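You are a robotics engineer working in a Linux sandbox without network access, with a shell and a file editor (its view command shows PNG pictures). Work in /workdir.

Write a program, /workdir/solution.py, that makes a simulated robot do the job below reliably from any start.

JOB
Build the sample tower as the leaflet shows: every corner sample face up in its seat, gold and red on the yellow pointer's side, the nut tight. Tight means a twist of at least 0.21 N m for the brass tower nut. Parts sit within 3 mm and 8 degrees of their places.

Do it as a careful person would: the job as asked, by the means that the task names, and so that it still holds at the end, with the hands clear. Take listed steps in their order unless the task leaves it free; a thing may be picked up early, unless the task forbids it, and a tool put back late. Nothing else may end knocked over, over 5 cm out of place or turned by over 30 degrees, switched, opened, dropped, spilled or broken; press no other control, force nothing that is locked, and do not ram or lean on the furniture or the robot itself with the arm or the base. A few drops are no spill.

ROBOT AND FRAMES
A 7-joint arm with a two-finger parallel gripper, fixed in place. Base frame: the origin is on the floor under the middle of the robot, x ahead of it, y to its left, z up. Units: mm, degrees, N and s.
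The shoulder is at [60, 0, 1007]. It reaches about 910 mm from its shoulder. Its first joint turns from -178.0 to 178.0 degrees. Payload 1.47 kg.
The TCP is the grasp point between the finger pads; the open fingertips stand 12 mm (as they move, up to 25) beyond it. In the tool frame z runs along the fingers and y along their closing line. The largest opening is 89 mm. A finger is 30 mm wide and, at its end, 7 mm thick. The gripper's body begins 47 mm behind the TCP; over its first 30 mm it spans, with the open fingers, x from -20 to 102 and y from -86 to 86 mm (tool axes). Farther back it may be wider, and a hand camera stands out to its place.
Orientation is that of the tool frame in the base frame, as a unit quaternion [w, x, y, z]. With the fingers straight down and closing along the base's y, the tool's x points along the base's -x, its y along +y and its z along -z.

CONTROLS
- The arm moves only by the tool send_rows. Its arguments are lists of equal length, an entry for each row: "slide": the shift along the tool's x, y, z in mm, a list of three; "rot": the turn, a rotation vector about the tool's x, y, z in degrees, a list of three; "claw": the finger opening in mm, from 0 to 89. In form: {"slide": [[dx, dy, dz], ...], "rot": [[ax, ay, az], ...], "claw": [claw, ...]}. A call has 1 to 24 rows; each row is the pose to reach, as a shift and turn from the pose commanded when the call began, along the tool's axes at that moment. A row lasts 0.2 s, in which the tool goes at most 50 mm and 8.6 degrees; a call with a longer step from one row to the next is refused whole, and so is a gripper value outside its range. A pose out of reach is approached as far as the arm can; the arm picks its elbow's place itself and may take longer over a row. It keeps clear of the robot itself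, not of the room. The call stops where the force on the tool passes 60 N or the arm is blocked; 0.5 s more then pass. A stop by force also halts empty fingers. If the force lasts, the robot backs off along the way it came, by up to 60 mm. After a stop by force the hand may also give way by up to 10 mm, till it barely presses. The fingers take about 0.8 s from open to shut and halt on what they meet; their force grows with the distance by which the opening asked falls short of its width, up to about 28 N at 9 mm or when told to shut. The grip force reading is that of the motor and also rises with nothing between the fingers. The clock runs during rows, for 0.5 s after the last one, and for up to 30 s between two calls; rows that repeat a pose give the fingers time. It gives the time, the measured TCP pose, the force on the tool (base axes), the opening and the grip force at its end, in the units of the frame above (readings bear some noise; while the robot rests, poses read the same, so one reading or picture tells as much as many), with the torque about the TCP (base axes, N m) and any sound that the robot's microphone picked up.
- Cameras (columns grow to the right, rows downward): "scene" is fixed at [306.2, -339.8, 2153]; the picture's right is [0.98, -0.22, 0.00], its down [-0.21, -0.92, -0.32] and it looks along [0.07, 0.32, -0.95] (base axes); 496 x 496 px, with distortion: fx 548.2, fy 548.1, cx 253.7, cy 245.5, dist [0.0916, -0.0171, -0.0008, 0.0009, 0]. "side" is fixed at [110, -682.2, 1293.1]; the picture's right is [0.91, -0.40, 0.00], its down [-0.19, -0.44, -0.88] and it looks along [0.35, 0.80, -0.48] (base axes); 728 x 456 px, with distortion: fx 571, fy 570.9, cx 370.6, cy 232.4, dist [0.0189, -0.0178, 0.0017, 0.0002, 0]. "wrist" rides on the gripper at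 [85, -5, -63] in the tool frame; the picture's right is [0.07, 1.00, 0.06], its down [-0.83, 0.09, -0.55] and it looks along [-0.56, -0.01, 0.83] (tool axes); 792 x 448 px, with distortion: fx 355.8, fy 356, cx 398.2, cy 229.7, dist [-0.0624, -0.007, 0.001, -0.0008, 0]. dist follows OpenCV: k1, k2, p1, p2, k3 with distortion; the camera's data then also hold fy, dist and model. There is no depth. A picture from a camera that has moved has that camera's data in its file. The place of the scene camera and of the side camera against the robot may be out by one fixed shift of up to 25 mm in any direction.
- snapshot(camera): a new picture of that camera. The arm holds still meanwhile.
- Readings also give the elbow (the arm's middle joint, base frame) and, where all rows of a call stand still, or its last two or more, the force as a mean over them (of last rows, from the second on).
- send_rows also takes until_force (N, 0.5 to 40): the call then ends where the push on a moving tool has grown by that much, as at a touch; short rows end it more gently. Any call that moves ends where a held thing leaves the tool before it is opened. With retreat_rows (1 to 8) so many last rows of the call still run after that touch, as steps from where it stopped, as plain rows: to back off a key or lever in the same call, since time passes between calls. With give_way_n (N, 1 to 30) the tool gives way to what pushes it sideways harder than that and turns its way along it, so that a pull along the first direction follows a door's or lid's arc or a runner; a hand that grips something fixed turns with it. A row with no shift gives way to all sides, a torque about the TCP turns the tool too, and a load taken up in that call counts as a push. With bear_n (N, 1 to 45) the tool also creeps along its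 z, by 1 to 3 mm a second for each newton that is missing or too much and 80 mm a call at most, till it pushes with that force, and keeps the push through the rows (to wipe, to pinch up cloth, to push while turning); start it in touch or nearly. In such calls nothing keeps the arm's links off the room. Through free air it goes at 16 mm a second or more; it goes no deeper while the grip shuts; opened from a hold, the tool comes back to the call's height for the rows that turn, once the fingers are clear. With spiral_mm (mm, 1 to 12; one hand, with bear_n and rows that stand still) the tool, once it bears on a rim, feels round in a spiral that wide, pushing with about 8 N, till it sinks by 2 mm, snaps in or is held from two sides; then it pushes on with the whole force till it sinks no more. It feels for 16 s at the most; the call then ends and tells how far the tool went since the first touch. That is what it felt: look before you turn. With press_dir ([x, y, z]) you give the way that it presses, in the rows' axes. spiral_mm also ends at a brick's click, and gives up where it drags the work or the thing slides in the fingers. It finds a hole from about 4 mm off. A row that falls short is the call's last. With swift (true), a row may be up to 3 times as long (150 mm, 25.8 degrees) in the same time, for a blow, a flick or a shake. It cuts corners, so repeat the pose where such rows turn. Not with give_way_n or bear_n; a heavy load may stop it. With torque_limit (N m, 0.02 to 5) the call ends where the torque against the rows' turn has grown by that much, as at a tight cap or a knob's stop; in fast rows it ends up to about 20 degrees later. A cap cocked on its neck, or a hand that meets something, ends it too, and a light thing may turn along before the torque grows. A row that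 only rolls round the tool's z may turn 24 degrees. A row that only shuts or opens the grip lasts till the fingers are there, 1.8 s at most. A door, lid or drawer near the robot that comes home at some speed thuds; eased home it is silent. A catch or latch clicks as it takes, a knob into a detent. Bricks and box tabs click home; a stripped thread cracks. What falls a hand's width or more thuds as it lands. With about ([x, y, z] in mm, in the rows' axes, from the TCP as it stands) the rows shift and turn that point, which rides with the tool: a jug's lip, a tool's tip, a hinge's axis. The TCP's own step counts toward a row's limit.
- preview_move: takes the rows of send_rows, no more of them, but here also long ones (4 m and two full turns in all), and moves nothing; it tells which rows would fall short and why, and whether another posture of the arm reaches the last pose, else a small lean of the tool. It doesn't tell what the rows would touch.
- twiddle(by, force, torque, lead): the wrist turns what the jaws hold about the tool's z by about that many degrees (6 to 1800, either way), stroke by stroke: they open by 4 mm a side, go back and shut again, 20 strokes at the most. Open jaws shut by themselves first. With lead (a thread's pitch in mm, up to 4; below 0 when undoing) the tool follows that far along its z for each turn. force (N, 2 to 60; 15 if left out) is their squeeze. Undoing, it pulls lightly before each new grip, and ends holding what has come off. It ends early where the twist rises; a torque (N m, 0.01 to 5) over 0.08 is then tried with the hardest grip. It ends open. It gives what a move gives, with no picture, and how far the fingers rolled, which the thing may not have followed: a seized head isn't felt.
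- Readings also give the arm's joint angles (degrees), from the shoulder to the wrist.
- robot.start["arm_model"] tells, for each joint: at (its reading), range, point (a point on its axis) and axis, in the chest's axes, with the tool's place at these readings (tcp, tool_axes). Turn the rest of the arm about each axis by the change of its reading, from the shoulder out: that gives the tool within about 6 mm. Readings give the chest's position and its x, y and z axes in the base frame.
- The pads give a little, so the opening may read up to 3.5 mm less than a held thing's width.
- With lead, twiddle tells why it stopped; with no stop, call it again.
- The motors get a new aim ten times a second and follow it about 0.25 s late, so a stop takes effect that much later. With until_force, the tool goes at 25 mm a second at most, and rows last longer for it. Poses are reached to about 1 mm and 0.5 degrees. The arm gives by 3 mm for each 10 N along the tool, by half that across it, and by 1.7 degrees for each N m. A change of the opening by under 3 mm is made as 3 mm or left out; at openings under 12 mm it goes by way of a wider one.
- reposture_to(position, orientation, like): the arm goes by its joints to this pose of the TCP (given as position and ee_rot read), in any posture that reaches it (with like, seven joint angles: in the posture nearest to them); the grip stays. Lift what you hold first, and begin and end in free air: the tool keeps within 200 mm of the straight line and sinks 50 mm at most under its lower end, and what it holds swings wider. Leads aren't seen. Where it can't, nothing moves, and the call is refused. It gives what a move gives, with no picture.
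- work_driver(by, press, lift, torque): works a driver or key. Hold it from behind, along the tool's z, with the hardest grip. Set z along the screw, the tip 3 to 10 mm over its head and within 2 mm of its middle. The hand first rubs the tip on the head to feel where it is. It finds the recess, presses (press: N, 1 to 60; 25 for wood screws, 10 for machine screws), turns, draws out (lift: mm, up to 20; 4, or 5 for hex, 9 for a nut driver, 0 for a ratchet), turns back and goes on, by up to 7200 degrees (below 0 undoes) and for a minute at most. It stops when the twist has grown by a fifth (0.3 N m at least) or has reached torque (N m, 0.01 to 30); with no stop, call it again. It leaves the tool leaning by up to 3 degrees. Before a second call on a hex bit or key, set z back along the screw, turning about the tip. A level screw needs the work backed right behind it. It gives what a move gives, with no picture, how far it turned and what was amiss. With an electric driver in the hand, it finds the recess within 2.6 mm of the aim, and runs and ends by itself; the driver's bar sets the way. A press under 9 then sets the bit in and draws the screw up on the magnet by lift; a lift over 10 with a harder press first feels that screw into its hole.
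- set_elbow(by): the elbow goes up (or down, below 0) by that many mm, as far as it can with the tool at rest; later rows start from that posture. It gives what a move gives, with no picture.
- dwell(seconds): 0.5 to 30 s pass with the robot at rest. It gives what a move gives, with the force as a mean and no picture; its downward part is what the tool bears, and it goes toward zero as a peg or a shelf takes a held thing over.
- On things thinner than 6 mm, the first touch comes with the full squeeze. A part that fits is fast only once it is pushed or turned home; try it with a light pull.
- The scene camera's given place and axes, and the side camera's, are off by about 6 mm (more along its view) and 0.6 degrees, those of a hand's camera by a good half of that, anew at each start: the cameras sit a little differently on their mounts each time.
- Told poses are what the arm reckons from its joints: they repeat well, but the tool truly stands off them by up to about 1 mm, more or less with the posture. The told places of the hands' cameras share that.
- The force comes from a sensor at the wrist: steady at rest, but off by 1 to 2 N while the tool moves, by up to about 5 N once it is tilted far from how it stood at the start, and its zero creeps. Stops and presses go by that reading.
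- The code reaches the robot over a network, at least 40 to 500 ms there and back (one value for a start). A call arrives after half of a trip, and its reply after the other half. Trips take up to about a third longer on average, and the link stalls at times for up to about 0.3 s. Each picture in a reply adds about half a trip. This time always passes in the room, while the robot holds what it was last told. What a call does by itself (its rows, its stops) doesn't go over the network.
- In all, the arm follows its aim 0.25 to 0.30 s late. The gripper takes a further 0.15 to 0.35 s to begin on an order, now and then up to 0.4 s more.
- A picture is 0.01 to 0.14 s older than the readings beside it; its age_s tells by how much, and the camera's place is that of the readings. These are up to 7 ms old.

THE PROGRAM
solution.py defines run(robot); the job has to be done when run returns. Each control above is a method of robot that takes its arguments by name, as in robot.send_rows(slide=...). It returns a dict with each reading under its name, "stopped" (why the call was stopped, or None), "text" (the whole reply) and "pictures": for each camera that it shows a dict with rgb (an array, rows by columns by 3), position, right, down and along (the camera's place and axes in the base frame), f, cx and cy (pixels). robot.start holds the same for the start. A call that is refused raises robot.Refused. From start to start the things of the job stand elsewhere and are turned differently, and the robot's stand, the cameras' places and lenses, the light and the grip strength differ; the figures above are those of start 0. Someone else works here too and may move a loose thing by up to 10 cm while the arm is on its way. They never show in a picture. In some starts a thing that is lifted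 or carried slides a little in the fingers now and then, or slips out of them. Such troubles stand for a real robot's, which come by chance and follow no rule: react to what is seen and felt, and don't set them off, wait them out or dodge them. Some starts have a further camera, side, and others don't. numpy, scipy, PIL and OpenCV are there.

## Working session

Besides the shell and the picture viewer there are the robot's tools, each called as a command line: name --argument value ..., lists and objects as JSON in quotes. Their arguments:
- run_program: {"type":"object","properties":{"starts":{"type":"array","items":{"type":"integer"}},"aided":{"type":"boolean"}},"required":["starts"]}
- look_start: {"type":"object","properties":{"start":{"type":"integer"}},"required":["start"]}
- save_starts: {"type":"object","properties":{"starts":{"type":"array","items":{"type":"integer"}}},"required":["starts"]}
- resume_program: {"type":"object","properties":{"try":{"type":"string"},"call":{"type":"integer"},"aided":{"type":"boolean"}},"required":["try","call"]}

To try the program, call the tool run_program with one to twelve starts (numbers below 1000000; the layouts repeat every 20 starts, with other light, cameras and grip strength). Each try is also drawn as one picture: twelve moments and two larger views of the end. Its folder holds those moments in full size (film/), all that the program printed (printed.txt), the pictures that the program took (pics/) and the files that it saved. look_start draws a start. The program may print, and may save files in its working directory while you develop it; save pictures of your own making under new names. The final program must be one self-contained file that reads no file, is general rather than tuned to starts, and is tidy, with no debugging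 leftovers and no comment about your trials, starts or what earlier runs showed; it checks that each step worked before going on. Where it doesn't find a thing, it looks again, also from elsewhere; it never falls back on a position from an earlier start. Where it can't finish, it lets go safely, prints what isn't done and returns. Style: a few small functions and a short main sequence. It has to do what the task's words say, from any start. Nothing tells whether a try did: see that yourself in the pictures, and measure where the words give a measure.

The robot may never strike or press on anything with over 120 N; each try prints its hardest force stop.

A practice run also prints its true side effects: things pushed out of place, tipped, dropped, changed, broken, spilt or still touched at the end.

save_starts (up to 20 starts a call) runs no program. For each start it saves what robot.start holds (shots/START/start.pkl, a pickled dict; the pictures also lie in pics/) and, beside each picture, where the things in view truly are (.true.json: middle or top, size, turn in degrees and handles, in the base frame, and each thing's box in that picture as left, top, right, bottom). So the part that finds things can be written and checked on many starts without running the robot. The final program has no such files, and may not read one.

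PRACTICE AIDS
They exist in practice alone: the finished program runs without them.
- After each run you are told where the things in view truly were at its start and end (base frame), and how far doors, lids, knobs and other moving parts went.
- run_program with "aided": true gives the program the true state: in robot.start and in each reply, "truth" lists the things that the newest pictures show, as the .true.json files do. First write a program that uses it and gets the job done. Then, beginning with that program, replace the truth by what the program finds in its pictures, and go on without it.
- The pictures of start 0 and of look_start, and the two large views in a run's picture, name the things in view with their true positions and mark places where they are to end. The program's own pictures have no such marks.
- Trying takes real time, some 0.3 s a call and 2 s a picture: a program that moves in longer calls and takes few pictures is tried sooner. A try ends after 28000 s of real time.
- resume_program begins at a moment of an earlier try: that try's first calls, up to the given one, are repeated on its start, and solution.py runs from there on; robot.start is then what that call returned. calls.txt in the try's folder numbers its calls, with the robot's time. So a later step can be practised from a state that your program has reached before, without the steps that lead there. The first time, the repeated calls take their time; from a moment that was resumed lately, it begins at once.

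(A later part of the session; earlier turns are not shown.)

```bash
cd /workdir && ls runs | tail -15 && cat src/i_task.py
```

```text
059_start1218
059_start1219
060_start1209
061_start1301
061_start1303
061_start1304
061_start1305
061_start1307
061_start1308
061_start1309
061_start1310
061_start1312
061_start1315
061_start1317
061_start1319
# ---------------------------------------------------------------- picking up and putting down

def pick(bench, part, grasp):
    """Takes a last look at a part from just above it, grips it and lifts it."""
    arm, (way_in, *way_out) = bench.arm, grasp.way
    room = Planner(bench, part).room(grasp.start @ grasp.hold, grasp.width + 6)
    bench.travel(shift(*way_in) @ grasp.start @ grasp.hold, min(89, grasp.width + np.clip(3 + room, 6, 14)))
    others = [thing for thing in bench.loose + bench.tower if 0 < np.linalg.norm(thing.middle - part.middle) < 150]
    view = arm.look()
    seen = refit(Thing(part.kind, grasp.start), [view], (0.8, 0.8, 0.4, 0, 0, 0.8), screens=others)
    say('  pre', six(inv(grasp.start @ grasp.hold) @ seen.pose @ grasp.hold), seen.score, 'room', room, keep('pre', [view], [seen]))  #D
    if seen.score < max(0.62 - 0.09 * bench.setbacks, 0.44) or apart(seen.pose, grasp.start)[0] > 4:
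        raise Trouble(f"the {part.kind.name} is no longer where it was")
    hand = seen.pose @ grasp.hold
    reply = arm.move(hand, until_force=5)
    say('  down', reply['stopped'], six(inv(hand) @ arm.pose), arm.joints.round())  #D
    if apart(arm.pose, hand)[0] > 3:
        bench.tried.append(hand)
        raise Trouble(f"the fingers met something beside the {part.kind.name}")
    arm.follow([arm.pose if reply["stopped"] else hand] * 3, 0)
    if abs(arm.opening - grasp.width) > 4:
        raise Trouble(f"the fingers did not close on the {part.kind.name}")
    bench.loose.remove(part)
    bench.held = Thing(part.kind, inv(arm.pose) @ seen.pose)
    bench.grasp = grasp._replace(hold=inv(bench.held.pose))
    for pose in [shift(*step) @ arm.pose for step in way_out]:
        if arm.move(pose, step=13)["stopped"] or not holding(bench):
            raise Trouble(f"the {part.kind.name} was not lifted")


def holding(bench):
    return bench.held is not None and bench.arm.opening > bench.grasp.width - 5


def in_hand(bench, view):
    """Measures how the held part sits in the fingers, and returns it as it stands in the room."""
    arm, kind = bench.arm, bench.held.kind
    part = Thing(kind, arm.pose @ inv(bench.grasp.hold))
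    frame = shift(*apply(arm.pose, Z * fingertip(arm.opening))) @ turn(Z * split(arm.pose)[0])
    spread = np.array((0.8, 0.6, 3, 0.7, 2, 0.7) if kind.period else (0.2, 0.6, 3, 0.3, 0.5, 0))
    seen = refit(part, [view], spread, frame)
    if seen.score < 0.65:
        wide = refit(refit(part, [view], (2, 0.6, 4, 1, 8, 1), frame), [view], spread, frame)
        seen = wide if wide.score > seen.score + 0.2 else seen
    d = six(inv(frame) @ seen.pose @ inv(part.pose) @ frame)  #D
    say('! slid ' + kind.name if np.abs(d).max() > 2.5 else '  inhand', d, seen.score, arm.opening, keep('inhand', [view], [seen]))  #D
    if not holding(bench) or seen.score < 0.4:
        raise Trouble(f"the {kind.name} does not sit in the fingers")
    bench.held.pose = inv(arm.pose) @ seen.pose
    return seen


def lower(bench, goal, past, force=5):
    """Takes the held part toward a pose and a little past it, till it barely touches; returns the way left."""
    arm, aim = bench.arm, raised(goal, -past) @ inv(bench.held.pose)
    stopped = arm.move(aim, until_force=float(force))["stopped"]
    say('  lower', bool(stopped), six(inv(goal) @ arm.pose @ bench.held.pose), arm.force)  #D
    give = (arm.pose - aim)[:3, 3]
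    if past > 0 and not stopped and give[2] > 1:    # rows count from the aim, so this takes the pressure off
        arm.move(shift(*give) @ arm.pose)
        say('  unload', give, six(inv(goal) @ arm.pose @ bench.held.pose), arm.force)  #D
    if not holding(bench):
        raise Trouble(f"the {bench.held.kind.name} slipped out")
    return (arm.pose @ bench.held.pose - goal)[2, 3]


def feel_for_hole(arm, width):
    """Presses the held part down lightly and feels round till it sinks."""
    p = arm.pose  #D
    arm.follow([arm.pose] * 2, bear_n=8, spiral_mm=width, press_dir=(-arm.pose[2, :3]).tolist())
    say('! spiral', arm.reply['stopped'], (arm.pose - p)[:3, 3], arm.force)  #D


def release(bench, gap, aside=0.0):
    """Opens the grip by a gap and withdraws; a hand that is to step aside meanwhile eases its grip first."""
    arm = bench.arm
    hand, width = arm.pose, max(arm.opening, bench.grasp.width)
    if aside:
        arm.follow([hand] * 3, width)
    arm.follow([hand @ shift(y=aside)] * 4, min(89, width + gap))
    bench.held = None
    arm.move(raised(arm.pose, 15) @ shift(z=-25), step=12)


def put_down(bench, pose):
    """Sets the held part down on the table."""
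    kind = bench.held.kind
    bench.travel(raised(pose, 30) @ inv(bench.held.pose))
    lower(bench, pose, 10)
    bench.loose.append(Thing(kind, bench.arm.pose @ bench.held.pose, 0.8))
    release(bench, 8)


def plan(bench, planner, part):
    """The best grasp that takes a part straight to the tower."""
    goals = places(bench, part.kind)
    drop = 40 if part.kind.form == "sample" else (above_rod(bench, goals[0], 32) - goals[0])[2, 3]
    return planner.best(planner.takes(part, goals[0], LEANS[part.kind.form]), goals, drop)


def free_poses(bench, part, rest):
    """Poses in which a part could rest so on the table, clear of all else; the handiest first."""
    kind, (attitude, period) = part.kind, rest
    others = [thing.points for thing in bench.loose + bench.tower if thing is not part]
    standing = np.vstack(others + [bench.clutter])[::2]
    spots = bench.table.flat_spots(kind.radius, bench.tower[0].pose[2, 3])
    room = cKDTree(standing[:, :2]).query(spots[:, :2])[0]
    spots = spots[room > max(0.7 * kind.radius + 8, min(kind.radius + 30, 70))]
    reach = np.linalg.norm((spots - bench.arm.shoulder)[:, :2], axis=1)
    way = np.abs(reach - 500) + 0.3 * np.linalg.norm(spots - part.middle, axis=1)
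    for spot in spots[np.argsort(way + 80 * (spots[:, 2] != bench.table.level))[:60]]:
        for angle in range(0, period or 1, 15 if kind.form == "tier" else 45):
            pose = shift(*spot) @ turn(Z * angle) @ attitude
            if clearance(pose, kind.box, standing * (1, 1, 0) + Z * spot[2]) > 7:
                yield pose


def plan_regrasp(bench, planner, part):
    """A grasp that sets a part down where, or how, it can be taken better; its cost includes the step after."""
    def onward(moved):
        cost = plan(bench, planner, moved).cost
        for attitude, _ in moved.kind.rests:
            if cost > 10 and 45 < tilt(moved.pose) - tilt(attitude) < 135:
                spot = shift(*moved.middle[:2], bench.table.level)
                poses = [spot @ turn(Z * angle) @ attitude for angle in range(0, 360, 45)]
                turning = planner.best(planner.takes(moved, poses[0], REGRASP_LEANS), poses, 30)
                cost = min(cost, tilt(moved.pose) / 9 + turning.cost)
        return cost

    best = Grasp(np.inf)
    for rest in part.kind.rests if tilt(part.pose) > 45 else part.kind.rests[:1]:
        takes, least = planner.takes(part, rest[0], REGRASP_LEANS)[:20], tilt(rest[0]) / 9
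        for tried, pose in enumerate(free_poses(bench, part, rest) if takes else ()):
            grasp = planner.best(takes, [pose], 30)
            if grasp.cost + least < best.cost:
                grasp = grasp._replace(cost=grasp.cost + onward(Thing(part.kind, pose)))
                best = min(best, grasp, key=lambda way: way.cost)
            if best.cost < takes[0].cost + least + 1.5 + 0.2 * tried:
                break
    return best


def move_tower_aside(bench, part):
    """Slides the tower clear of a part that has fallen beside it, easing its weight by the rod."""
    arm, foot, planner = bench.arm, bench.tower[0], Planner(bench)
    away, others = (foot.middle - part.middle) * (1, 1, 0), [thing.points for thing in bench.loose if thing is not part]
    standing = cKDTree(np.vstack(others + [bench.clutter, arm.shoulder])[:, :2])
    steps = [np.r_[way, 0] for radius in range(30, 131, 20) for way in circle(radius) if way @ away[:2] > -10 * radius]
    steps = [step for step in steps if bench.table.covers(foot.points + step, bench.table.lane).all()
             and standing.query((foot.middle + step)[:2])[0] > 125]
    heights = [(thing.pose - foot.pose)[2, 3] + thing.kind.height + 2 for thing in bench.tower[1:]]
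    height = max(heights + [ROD_SHOULDER * foot.kind.scale - 18])
    hands = [foot.pose @ hand_at(Z * (height + fingertip(10)), angle) for angle in range(0, 360, 90)]

    def cost(way):
        step, hand = way
        return (planner.passage(hand, 30, [30 * Z, step, step + 30 * Z]) + 2 * abs(unit(step) @ hand[:3, 0])
                + 0.1 * max(0, 190 - np.linalg.norm(away + step))
                + 0.1 * max(80, abs(arm.polar(shift(*step) @ hand)[1] - 500)))

    if not steps:
        raise Trouble(f"there is no room to take the {part.kind.name}")
    step, hand = min(itertools.product(steps, hands), key=cost)
    say('! tower aside', step, cost((step, hand)), len(steps))  #D
    bench.travel(raised(hand, 30), 30)
    if arm.move(hand, until_force=5)["stopped"]:
        raise Trouble("the fingers met something beside the rod")
    arm.follow([hand] * 3, 0)
    arm.follow([shift(*share * step + 5 * Z) @ hand for share in np.linspace(0, 1, 20)] + [shift(*step) @ hand] * 3)
    say('  carry', (arm.pose - hand)[:3, 3], arm.force, arm.torque, arm.opening)  #D
    arm.follow([arm.pose] * 3, 30)
    arm.move(raised(arm.pose, 50))
    for thing in bench.tower:
        thing.pose = shift(*step) @ thing.pose
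    bench.measure_tower()


# ---------------------------------------------------------------- building

def seat(kind, tier_pose, foot):
    """Where a sample belongs on its tier."""
    quarters = round(bearing((inv(tier_pose) @ foot.pose)[:2, 0]) / 90)
    way_out = (TIERS[kind.size][0] - 3.37 - SAMPLES[kind.size][0] / 2) * kind.scale
    return tier_pose @ turn(Z * (90 * quarters + SEAT_TURNS[kind.colour])) @ shift(way_out, way_out, PLATE * kind.scale)


def places(bench, kind):
    """The equally good poses that a part may have on the tower."""
    foot = bench.tower[0]
    if kind.form == "sample":
        return [levelled(Thing(kind, seat(kind, top_floor(bench.tower)[0].pose, foot))).pose]
    height = FOOT_TOP * kind.scale + sum(t.kind.height for t in bench.tower[1:] if t.kind.form != "sample")
    return [foot.pose @ shift(z=height) @ turn(Z * angle) for angle in range(90, 450, kind.period or 15)]


def above_rod(bench, goal, gap):
    foot = bench.tower[0]
    return raised(goal, foot.pose[2, 3] + foot.kind.height + gap - goal[2, 3])


def aim_at_rod(bench, goal):
    """Brings the held part just over the rod's top; returns its place on the tower as seen from there."""
    bench.travel(above_rod(bench, goal, 32) @ inv(bench.held.pose))
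    view = bench.arm.look()
    part = in_hand(bench, view)
    if part.kind.form != "tier":    # a tier hides the tower
        move, support = tower_move(bench.tower, [view], (0.7, 0.7, 0.3, 0, 0, 0.2), screens=[part])
        say('  rod', (move @ goal - goal)[:3, 3], support, keep('rod', [view], bench.tower[:1] + top_floor(bench.tower)))  #D
        if support < 0.45:
            raise Trouble("the tower is no longer where it was")
        goal = move @ goal
    lower(bench, above_rod(bench, goal, 4), 0)
    return goal


def thread(bench):
    """Slides the held part down the rod and lets it go at the bottom.

    If it stays stuck at the rod's top, the hand feels for the hole; farther down it yields to the rod.
    """
    arm, kind, goal, left = bench.arm, bench.held.kind, aim_at_rod(bench, bench.grasp.goal), np.inf
    unloaded, entered = arm.force, (above_rod(bench, goal, -16) - goal)[2, 3]
    for attempt in range(8):
        before, left = left, lower(bench, goal, 2, 6 + attempt * (left < entered))
        if left < 12 and (left > 2.5 or kind.form == "tier"):
            view = arm.look()
            part = in_hand(bench, view)
            left = (part.pose - goal)[2, 3]
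            rod = refit(bench.tower[0], [view], (1, 1, 0.3, 0, 0, 0.2), screens=[part] + bench.tower[1:])
            say('  on rod', rod.score, keep('onrod', [view], [rod]))  #D
            if kind.form == "tier" and rod.score < 0.3:
                raise Trouble(f"the {kind.name} missed the rod")
        if left < 2.5:
            release(bench, 10)
            return
        if left < entered:
            offset = (arm.pose @ bench.held.pose - goal)[:3, 3] + GIVE * (arm.force - unloaded)
            say('! yield', kind.name, left, offset[:2])  #D
            goal = shift(*offset[:2]) @ goal
        elif left > before - 2 and attempt < 5:
            feel_for_hole(arm, 4)
    raise Trouble(f"the {kind.name} does not go down the rod")


def lay(bench):
    """Lowers the held sample into its seat, measured anew on the way down."""
    arm, kind, (tier, *placed) = bench.arm, bench.held.kind, top_floor(bench.tower)
    bench.travel(raised(bench.grasp.goal, 40) @ inv(bench.held.pose))
    for attempt in range(4):
        view = arm.look()
        seen = refit(tier, [view], (1, 1, 0.3, 0.4, 0.4, 1), screens=[in_hand(bench, view), bench.tower[0]] + placed)
        goal = seat(kind, seen.pose, bench.tower[0]) @ shift(-0.3, -0.3)    # the inner stop has the wider chamfer
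        say('  tier', six(inv(bench.grasp.goal) @ goal), seen.score, keep('tier', [view], [seen]))  #D
        if seen.score < 0.5:
            raise Trouble("the tower is no longer where it was")
        on_fence = FENCE_TOP * kind.scale + 1 - apply(inv(bench.held.pose), Z * fingertip(arm.opening))[2]
        if attempt and lower(bench, raised(goal, np.clip(on_fence, 0, 3)), 0.7) < 1.4 + 0.6 * attempt:
            release(bench, 3.6, np.sign((goal - seen.pose)[:3, 3] @ arm.pose[:3, 1]))    # away from the next sample
            return
        lower(bench, goal, -9)
    raise Trouble(f"the {kind.name} does not go into its seat")


def start_nut(bench):
    """Presses the held nut onto the stud and turns it, till a light pull shows that the thread has caught."""
    arm = bench.arm
    goal = min(places(bench, bench.held.kind), key=lambda pose: abs(arm.polar(pose @ bench.grasp.hold)[3] - 75))
    for attempt in range(3):
        lower(bench, aim_at_rod(bench, goal), -4)
        if attempt:
            feel_for_hole(arm, 3)
        arm.follow([arm.pose @ turn(Z * max(0, 15 * k)) for k in range(-5, 13)], bear_n=5)
        hand = arm.pose
        say('  started', hand[:3, 3], arm.force, arm.joints, arm.reply['stopped'])  #D
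        arm.move(raised(hand, 14), step=1.5, until_force=9)
        say('  pull', (arm.pose - hand)[:3, 3], arm.force, arm.reply['stopped'])  #D
        if (arm.pose - hand)[2, 3] < 2.5:
            return
    raise Trouble("the nut does not catch on its thread")


def nut_grip(bench):
    """Where the TCP holds the nut once it is down, the fingertips clear of the header."""
    return apply(places(bench, bench.kit["nut"])[0], Z * (4.5 + fingertip(bench.grasp.width)))


def run_down(bench):
    """Spins the nut down its thread with a light grip, till it stops at the first stroke."""
    arm = bench.arm
    for _ in range(7):
        lead = np.clip((arm.pose[2, 3] - nut_grip(bench)[2]) / 2.5, 0.1, PITCH)    # a call makes about 2.5 turns
        reply = arm.order("twiddle", by=1800, force=8, torque=0.07, lead=float(lead))
        say('  twiddle', reply.get('fingers rolled'), reply['stopped'], arm.pose[:3, 3], arm.force)  #D
        if arm.opening < 20:
            break
        if reply["stopped"] and abs(reply["fingers rolled"]) < 60:
            return
    raise Trouble("the nut does not run down")


def twist(bench, steps, torque, push):
    """Turns the nut on in small steps while pressing the tower onto the table; tells whether it felt tight."""
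    arm = bench.arm
    azimuth, _, _, heading = arm.polar(arm.pose)[:4]
    hand = hand_at(nut_grip(bench), azimuth + np.clip(wrap(heading + arm.joints[6]) - arm.joints[6], -120, 120))
    arm.follow(arm.arc(arm.pose, raised(hand, 8)), 45)
    arm.move(hand)
    arm.follow([hand] * 4, 0)
    rows = [arm.pose @ turn(Z * max(0, 2 * k)) for k in range(-3, steps + 1)]
    reply = arm.follow(rows, bear_n=push, torque_limit=torque)
    say('  tighten', torque, push, reply['stopped'], six(inv(hand) @ arm.pose), arm.force, '%.2f' % arm.torque[2], arm.opening)  #D
    gripped = abs(arm.opening - bench.grasp.width) < 4
    felt = gripped and ("torque" in (reply["stopped"] or "") or arm.torque[2] > TIGHT + 0.035)
    arm.follow([arm.pose] * 3, 45)
    arm.move(raised(arm.pose, 15))
    return felt


def screw(bench):
    """Puts the held nut on the stud, runs it down and twists it tight, pressing harder if the tower turns along."""
    arm, kind = bench.arm, bench.held.kind
    start_nut(bench)
    bench.held, felt, turned = None, 0, 0.0
    run_down(bench)
    arm.move(raised(arm.pose, 15), 45)
    for _ in range(10):
        nut = Thing(kind, places(bench, kind)[0])
        move, _ = tower_move(bench.tower, [arm.look()], (1.5, 1.5, 0.3, 0, 0, 5), screens=[nut])
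        say('  turned', six(inv(bench.tower[0].pose) @ move @ bench.tower[0].pose), _)  #D
        for thing in bench.tower:
            thing.pose = move @ thing.pose
        turned += abs(rotvec(move)[2])
        if felt == 2 or turned > 18:
            break
        felt += twist(bench, 6 if felt or turned > 2 else 10, TIGHT + 0.09 + 0.03 * felt, min(4.5 + turned, 12))
        bench.tight = felt > 0


def install(bench, kind):
    """Takes a part to the tower, first setting it down afresh as often as that is needed."""
    for _ in range(6):
        part = bench.locate(kind)
        planner = Planner(bench, part)
        grasp = plan(bench, planner, part)
        detour = plan_regrasp(bench, planner, part) if grasp.cost > 7 else Grasp(np.inf)
        say('  plan', grasp.cost, grasp.width, detour.cost)  #D
        if grasp.cost < min(detour.cost + 4, 30):
            pick(bench, part, grasp)
            return {"sample": lay, "nut": screw}.get(kind.form, thread)(bench)
        low = part.middle[2] < bench.table.level + 30
        beside = low and np.linalg.norm(part.middle - bench.tower[0].pose[:3, 3]) < 175
        if detour.cost < (36 if beside else 50):
            say('! regrasp', kind.name, tilt(part.pose), tilt(detour.goal), detour.goal[:3, 3], detour.way[-1])  #D
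            pick(bench, part, detour)
            put_down(bench, detour.goal)
        elif beside:
            move_tower_aside(bench, part)
        else:
            break
    raise Trouble(f"there is no way to take the {kind.name}")


def back_off(bench):
    """Puts back what the hand still holds, or else notes where it was lost, and withdraws."""
    arm = bench.arm
    arm.order("dwell", seconds=1.0)
    if holding(bench):
        try:
            put_down(bench, shift(*bench.grasp.way[-1][:2]) @ bench.grasp.start)
        except Trouble:
            arm.order("dwell", seconds=1.0)
    if holding(bench):
        arm.move(raised(arm.pose, -300), until_force=4)
    if bench.held:
        below = np.r_[apply(arm.pose, bench.held.middle)[:2], bench.table.level]
        bench.held, bench.lost_at = None, [below] + [tier.middle for tier, *_ in bench.floors]
    arm.follow([arm.pose] * 3, min(89, arm.opening + 6))
    bench.stand_back()


def check(bench, kind, least, count=2):
    """Counts a part to the tower if it is seen in its place, with at least that share of its outline."""
    part = Thing(kind, places(bench, kind)[0])
    views = bench.measure_tower(count, [part])
    if kind.form == "sample":
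        tier, *placed = top_floor(bench.tower)
        tier.pose = refit(tier, views, (0.7, 0.7, 0.5, 1, 1, 1.5), screens=bench.tower[:1] + placed + [part]).pose
        part.pose = seat(kind, tier.pose, bench.tower[0])
        say('  tier on foot', six(inv(bench.tower[0].pose) @ tier.pose), 'colour', *[top.overlap(part, top.uncovered(placed))[0] for top in bench.tops(views, part.pose[2, 3])])  #D
    if kind.form == "nut":    # its rounded top looks a little higher than the model's
        header = bench.tower[-1]
        part.pose[2, 3] = header.pose[2, 3] + header.kind.height + 1
    seen = refit(part, views, (1.5, 1.5, 2, 2, 2, 2), screens=bench.tower)
    if kind.form == "sample" and (seen.pose - part.pose)[2, 3] < -1.5:    # it cannot lie below its seat
        seen = refit(part, views, (1.5, 1.5, 0.3, 0.3, 0.3, 2), screens=bench.tower)
    say('  CHECK', six(inv(part.pose) @ seen.pose), seen.score, least, keep('check', views[:1], [seen]))  #D
    in_place = seen.score > least and kind.alike(part.pose, seen.pose, 2.5, 4.5)
    if in_place and kind.form == "sample":
        x, y, z = apply(inv(part.pose), seen.pose[:3, 3])
        colour = max(top.overlap(part, top.uncovered(placed))[0] for top in bench.tops(views, part.pose[2, 3]))
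        in_place = colour > 0.25 and max(x, y) + z / 2 < 1.6 + 0.2 * bench.setbacks    # else it rides on the fence
    if in_place:
        bench.tower.append(seen)
    elif seen.score > least and count < 4:
        say('! second look', kind.name)  #D
        return check(bench, kind, least, 4)
    bench.lost_at = [] if in_place else bench.lost_at + [seen.middle]
    return in_place


def insist(step, *arguments):
    """Does a step, beginning it anew up to twice after a mishap."""
    for _ in range(2):
        try:
            return step(*arguments)
        except Trouble as trouble:
            print("Once more:", trouble)
            say('! again', step.__name__)  #D
    return step(*arguments)


def add(bench, kind):
    """Adds a part to the tower, trying again after a mishap."""
    bench.tried = []
    for attempt in range(7):
        bench.setbacks = attempt
        try:
            install(bench, kind)
            least = 0.5
        except Trouble as trouble:
            print(f"Trouble with the {kind.name}: {trouble}")
            say('!', bench.arm.reply['t'], kind.name, ':', str(trouble)[:70], bench.arm.pose[:3, 3].round(), bench.arm.opening)  #D
            insist(back_off, bench)
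            least = 0.68
        if insist(check, bench, kind, least):
            return
        say('! not in place' * (least < .6))  #D
    raise Trouble(f"the {kind.name} could not be put in its place")


def run(robot):
    bench = Bench(robot)
    STATE['bench'] = bench  #D
    try:
        insist(bench.survey)
        insist(bench.measure_tower, 3)
        while bench.needed:
            add(bench, bench.needed[0])
        bench.stand_back()
    except Trouble as trouble:
        print("Stopped:", trouble)
        bench.arm.move(raised(bench.arm.pose, 40), min(89, bench.arm.opening + 6), until_force=10)
    undone = [kind.name for kind in bench.needed] + ["tightening the nut"] * (not bench.tight)
    print("Not done: " + ", ".join(undone) if undone else "The tower is built and the nut is tight.")
```

```bash
cd /workdir && grep -n -i -E "twiddle|tighten|turned|nut|twist|run_down" runs/061_start1301/trace.txt | cut -c1-260 | tail -70
```

```text
275:nut at [299.9 472.7 749.2] tilt 0.00 0.82 @573
286:  twiddle 640.00 None [430.6 165.1 958.8] [ 0.  -0.8  0.3] @586
287:  twiddle 540.00 None [430.9 165.5 955.1] [ 0.1 -1.1  0.3] @587
288:  twiddle 495.00 None [430.5 165.2 952.9] [ 0.3 -1.   0.6] @588
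289:  twiddle 2.00 the twist at the wrist rose to the torque asked for [430.5 165.3 953. ] [ 0.1 -1.2  0.6] @589
290:  turned [ 0.4  0.1 -0.   0.   0.   3.6] 0.59 @591
291:  tighten 0.30 8.10 None [-0.7 -0.6 -0.4 -0.1  0.1 12. ] [-3.1 -3.   8.2] 0.02 31.60 @595
292:  turned [-0.4 -0.  -0.1  0.   0.  -0.6] 0.65 @598
293:  tighten 0.30 8.67 None [-0.7 -0.1  0.1  0.2 -0.  12.3] [-4.4 -2.8  7.6] 0.01 31.30 @602
294:  turned [-0.3 -0.3 -0.3  0.   0.   0.1] 0.63 @605
295:  tighten 0.30 8.80 None [ 0.2 -0.1  0.1  0.1  0.1 11.8] [-3.2 -2.2  8.5] 0.00 31.30 @609
296:  turned [ 0.3  0.1 -0.1  0.   0.  -0.1] 0.66 @612
297:  tighten 0.30 8.89 None [ 0.1 -0.3 -0.3  0.1 -0.4 12. ] [-4.6 -2.6 10.1] 0.02 31.60 @616
298:  turned [ 0.3 -0.2 -0.1  0.   0.   0.1] 0.61 @619
299:  tighten 0.30 8.98 None [ 0.1 -0.6 -0.1  0.3  0.2 12.1] [-0.3 -2.9 10. ] 0.02 31.60 @623
300:  turned [-0.5  0.4 -0.1  0.   0.  -0.1] 0.65 @626
301:  tighten 0.30 9.12 None [-0.2 -0.1  0.1  0.2 -0.2 11.5] [-3.9 -2.8  8.3] 0.02 31.60 @630
302:  turned [-0.3 -0.2 -0.1  0.   0.   0.2] 0.63 @633
303:  tighten 0.30 9.33 None [-0.9 -0.2  0.2 -0.  -0.2 12.1] [-3.7 -0.4  8.1] -0.01 31.30 @637
304:  turned [ 0.2 -0.1 -0.3  0.   0.  -0.3] 0.66 @640
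305:  tighten 0.30 9.61 None [-0.3 -0.4 -0.6 -0.2  0.1 12.2] [-4.4 -1.5  8. ] 0.01 31.60 @644
306:  turned [-0.2 -0.1 -0.1  0.   0.   0.1] 0.65 @647
307:  tighten 0.30 9.73 None [ 0.  -0.1 -0.2  0.2 -0.  11.9] [-4.2 -1.7  8.3] 0.02 31.30 @651
308:  turned [ 0.2  0.1 -0.   0.   0.  -0.5] 0.65 @654
309:  tighten 0.30 10.22 None [ 0.2  0.1 -0.2 -0.1 -0.1 11.6] [-3.7 -2.7 10.2] 0.02 31.60 @658
312:Not done: tightening the nut
```

```bash
cd /workdir && sed -n 262,315p runs/061_start1301/trace.txt | cut -c1-260; for n in 586 587 588 589 590 594 595; do grep -m1 "^$n " runs/061_start1301/texts.txt | cut -c1-900; done
```

```text
 inspect [289.9 572.8 762.2] 2 / 2 #191 @547
header at [290.  572.7 748.4] tilt 0.00 0.93 @547
  plan 0.24 21.58 inf @547
  pre [ 0.2 -0.1 -0.1  0.   0.   0.1] 0.92 room 30.00 #192 @550
  down None [ 0.6  0.1  0.6  0.1 -0.1  0.1] [ 58.  42.  13.  89. -11.  50. -49.] @551
  route [  0   0   0   0   0   0   0   0 184 184 184 184 184 184] 0.00 5 @553
  inhand [ 0.2 -0.5  0.2  0.1  0.   0.1] 0.92 22.00 #193 @555
  rod [-0.3  0.7 -0.1] 0.75 #194 @555
  lower False [ 0.5  0.2 -0.6  0.1 -0.2  0.4] [-0.1  0.   0. ] @556
  lower True [-0.6 -0.2  0.5 -0.3  0.1 -0.1] [-0.7 -0.5  0.9] @557
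  tower [-0.1 -0.1 -0.2  0.   0.   0.1] 0.80 0.81 #196 @565
  CHECK [ 0.3  0.5  0.9  0.7  0.3 -0.4] 0.92 0.50 #197 @565
 inspect [299.8 472.2 756.1] 1 / 1 #199 @573
nut at [299.9 472.7 749.2] tilt 0.00 0.82 @573
  plan 0.04 30.86 inf @573
  pre [ 0.  0. -0.  0. -0. -0.] 0.87 room 30.00 #200 @576
  down None [-0.5  0.1  0.4 -0.4  0.1 -0. ] [ 38.  30.  26. 114. -20.  40. -73.] @577
  route [  0   0   0   0  60 182 182 182 182 182 182] 0.00 5 @579
  inhand [ 0.1 -0.2 -0.1  0.   0.1  0. ] 0.94 31.30 #201 @581
  rod [-0.1  0.2 -0.4] 0.83 #202 @581
  lower False [ 0.8 -0.7  0.2 -0.2 -0.1 -0.1] [ 0.4 -0.6 -1. ] @582
  lower True [ 0.1 -0.1  9.  -0.2 -0.1 -0.1] [ 0.2 -0.5 -0.1] @583
  started [430.5 165.8 962.2] [-1.3 -1.3  4.5] [ -7.2 -13.5  29.5 130.1   7.1  61.9  94.6] None @584
  pull [0. 0. 0.] [ 0.5 -0.6 -0.3] stopped in row 6: the force on the tool chang @585
  twiddle 640.00 None [430.6 165.1 958.8] [ 0.  -0.8  0.3] @586
  twiddle 540.00 None [430.9 165.5 955.1] [ 0.1 -1.1  0.3] @587
  twiddle 495.00 None [430.5 165.2 952.9] [ 0.3 -1.   0.6] @588
  twiddle 2.00 the twist at the wrist rose to the torque asked for [430.5 165.3 953. ] [ 0.1 -1.2  0.6] @589
  turned [ 0.4  0.1 -0.   0.   0.   3.6] 0.59 @591
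  tighten 0.30 8.10 None [-0.7 -0.6 -0.4 -0.1  0.1 12. ] [-3.1 -3.   8.2] 0.02 31.60 @595
  turned [-0.4 -0.  -0.1  0.   0.  -0.6] 0.65 @598
  tighten 0.30 8.67 None [-0.7 -0.1  0.1  0.2 -0.  12.3] [-4.4 -2.8  7.6] 0.01 31.30 @602
  turned [-0.3 -0.3 -0.3  0.   0.   0.1] 0.63 @605
  tighten 0.30 8.80 None [ 0.2 -0.1  0.1  0.1  0.1 11.8] [-3.2 -2.2  8.5] 0.00 31.30 @609
  turned [ 0.3  0.1 -0.1  0.   0.  -0.1] 0.66 @612
  tighten 0.30 8.89 None [ 0.1 -0.3 -0.3  0.1 -0.4 12. ] [-4.6 -2.6 10.1] 0.02 31.60 @616
  turned [ 0.3 -0.2 -0.1  0.   0.   0.1] 0.61 @619
  tighten 0.30 8.98 None [ 0.1 -0.6 -0.1  0.3  0.2 12.1] [-0.3 -2.9 10. ] 0.02 31.60 @623
  turned [-0.5  0.4 -0.1  0.   0.  -0.1] 0.65 @626
  tighten 0.30 9.12 None [-0.2 -0.1  0.1  0.2 -0.2 11.5] [-3.9 -2.8  8.3] 0.02 31.60 @630
  turned [-0.3 -0.2 -0.1  0.   0.   0.2] 0.63 @633
  tighten 0.30 9.33 None [-0.9 -0.2  0.2 -0.  -0.2 12.1] [-3.7 -0.4  8.1] -0.01 31.30 @637
  turned [ 0.2 -0.1 -0.3  0.   0.  -0.3] 0.66 @640
  tighten 0.30 9.61 None [-0.3 -0.4 -0.6 -0.2  0.1 12.2] [-4.4 -1.5  8. ] 0.01 31.60 @644
  turned [-0.2 -0.1 -0.1  0.   0.   0.1] 0.65 @647
  tighten 0.30 9.73 None [ 0.  -0.1 -0.2  0.2 -0.  11.9] [-4.2 -1.7  8.3] 0.02 31.30 @651
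  turned [ 0.2  0.1 -0.   0.   0.  -0.5] 0.65 @654
  tighten 0.30 10.22 None [ 0.2  0.1 -0.2 -0.1 -0.1 11.6] [-3.7 -2.7 10.2] 0.02 31.60 @658
  tower [ 0.2 -0.1  0.4  0.   0.  -0.2] 0.67 0.67 #204 @664
  CHECK [0.1 0.4 0.7 0.2 0.2 0. ] 0.86 0.50 #205 @664
Not done: tightening the nut
586 twiddle {'by': 1800, 'force': 8, 'torque': 0.07, 'lead': 1.5} | t: 1190.8 position: [430.6, 165.1, 958.8] ee_rot: [0.003, -0.031, 0.999, 0.006] ft_force: [0.0, -0.8, 0.3] mean force: [0.03, -0.64, 0.4] torque: [0.11, 0.0, 0.0] gripper_width: 47.6 grasp_force: 0.0 joint angles: [-49.5, -31.4, 64.2, 129.5, 31.1, 68.1, 175.0] elbow: [8.8, 132.0, 1269.0] chest position: [0.2, 0.2, 1007.0] chest axes: [[1.0, 0.0, 0.0], [0.0, 1.0, 0.0], [0.0, 0.0, 1.0]] fingers rolled: 640.0 strokes: 5
587 twiddle {'by': 1800, 'force': 8, 'torque': 0.07, 'lead': 0.7856455842459582} | t: 1255.5 position: [430.9, 165.5, 955.1] ee_rot: [0.007, -0.032, 0.999, 0.001] ft_force: [0.1, -1.1, 0.3] mean force: [0.15, -0.96, -0.35] torque: [0.16, 0.02, 0.0] gripper_width: 47.3 grasp_force: 0.1 joint angles: [-49.2, -31.4, 64.6, 130.1, 30.7, 67.0, 175.4] elbow: [8.8, 132.0, 1269.0] chest position: [0.2, 0.2, 1007.0] chest axes: [[1.0, 0.0, 0.0], [0.0, 1.0, 0.0], [0.0, 0.0, 1.0]] fingers rolled: 540.0 strokes: 4
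588 twiddle {'by': 1800, 'force': 8, 'torque': 0.07, 'lead': 0.1} | t: 1330.1 position: [430.5, 165.2, 952.9] ee_rot: [-0.006, 0.724, -0.69, -0.001] ft_force: [0.3, -1.0, 0.6] mean force: [0.46, -0.88, 0.46] torque: [0.14, 0.04, 0.0] gripper_width: 47.3 grasp_force: 0.1 joint angles: [-14.2, -14.5, 35.8, 131.7, 10.1, 60.0, 102.9] elbow: [37.1, 38.0, 1300.9] chest position: [0.2, 0.2, 1007.0] chest axes: [[1.0, 0.0, 0.0], [0.0, 1.0, 0.0], [0.0, 0.0, 1.0]] fingers rolled: 495.0 strokes: 5
589 twiddle {'by': 1800, 'force': 8, 'torque': 0.07, 'lead': 0.1} | t: 1342.7 position: [430.5, 165.3, 953.0] ee_rot: [0.006, -0.669, 0.743, 0.0] ft_force: [0.1, -1.2, 0.6] mean force: [0.04, -0.92, 0.55] torque: [0.17, 0.01, 0.0] gripper_width: 48.1 grasp_force: 0.1 joint angles: [-15.0, -14.6, 36.5, 131.7, 10.3, 60.0, 111.6] elbow: [36.0, 38.9, 1301.0] chest position: [0.2, 0.2, 1007.0] chest axes: [[1.0, 0.0, 0.0], [0.0, 1.0, 0.0], [0.0, 0.0, 1.0]] fingers rolled: 2.0 strokes: 2 stopped: the twist at the wrist rose to the torque asked for
590 send_rows {'claw': 1} | t: 1344.1 position: [430.6, 165.4, 968.3] ee_rot: [0.006, -0.669, 0.743, 0.0] ft_force: [0.3, -1.0, 0.4] torque: [0.14, 0.05, 0.01] gripper_width: 45.2 grasp_force: 0.0 joint angles: [-14.9, -15.6, 35.9, 129.9, 10.6, 62.7, 111.3] elbow: [31.0, 38.9, 1301.0] joints allow a turn about the tool's z of: [100.0, -290.0] chest position: [0.2, 0.2, 1007.0] chest axes: [[1.0, 0.0, 0.0], [0.0, 1.0, 0.0], [0.0, 0.0, 1.0]]
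594 send_rows {'claw': 4} | t: 1348.2 position: [430.9, 165.8, 957.2] ee_rot: [-0.001, -0.668, 0.744, -0.001] ft_force: [0.6, -1.4, 0.5] mean force: [0.45, -1.46, 0.55] torque: [0.21, 0.03, 0.0] gripper_width: 31.6 grasp_force: 28.0 joint angles: [-15.0, -14.3, 36.7, 130.6, 9.6, 61.4, 112.3] elbow: [38.0, 37.8, 1301.1] joints allow a turn about the tool's z of: [100.0, -290.0] chest position: [0.2, 0.2, 1007.0] chest axes: [[1.0, 0.0, 0.0], [0.0, 1.0, 0.0], [0.0, 0.0, 1.0]]
595 send_rows {'claw': 10, 'bear_n': np.float64(8.103762082806561), 'torque_limit': 0.3} | t: 1350.8 position: [431.1, 165.8, 957.2] ee_rot: [-0.001, -0.588, 0.809, 0.0] ft_force: [-3.1, -3.0, 8.2] torque: [0.15, 0.13, 0.02] gripper_width: 31.6 grasp_force: 28.1 joint angles: [-16.4, -14.4, 38.0, 130.5, 10.0, 61.4, 123.8] elbow: [36.9, 40.0, 1301.0] joints allow a turn about the tool's z of: [90.0, -310.0] chest position: [-0.0, 0.1, 1007.0] chest axes: [[1.0, 0.0, 0.0002], [0.0, 1.0, 0.0001], [-0.0002, -0.0001, 1.0]]
```

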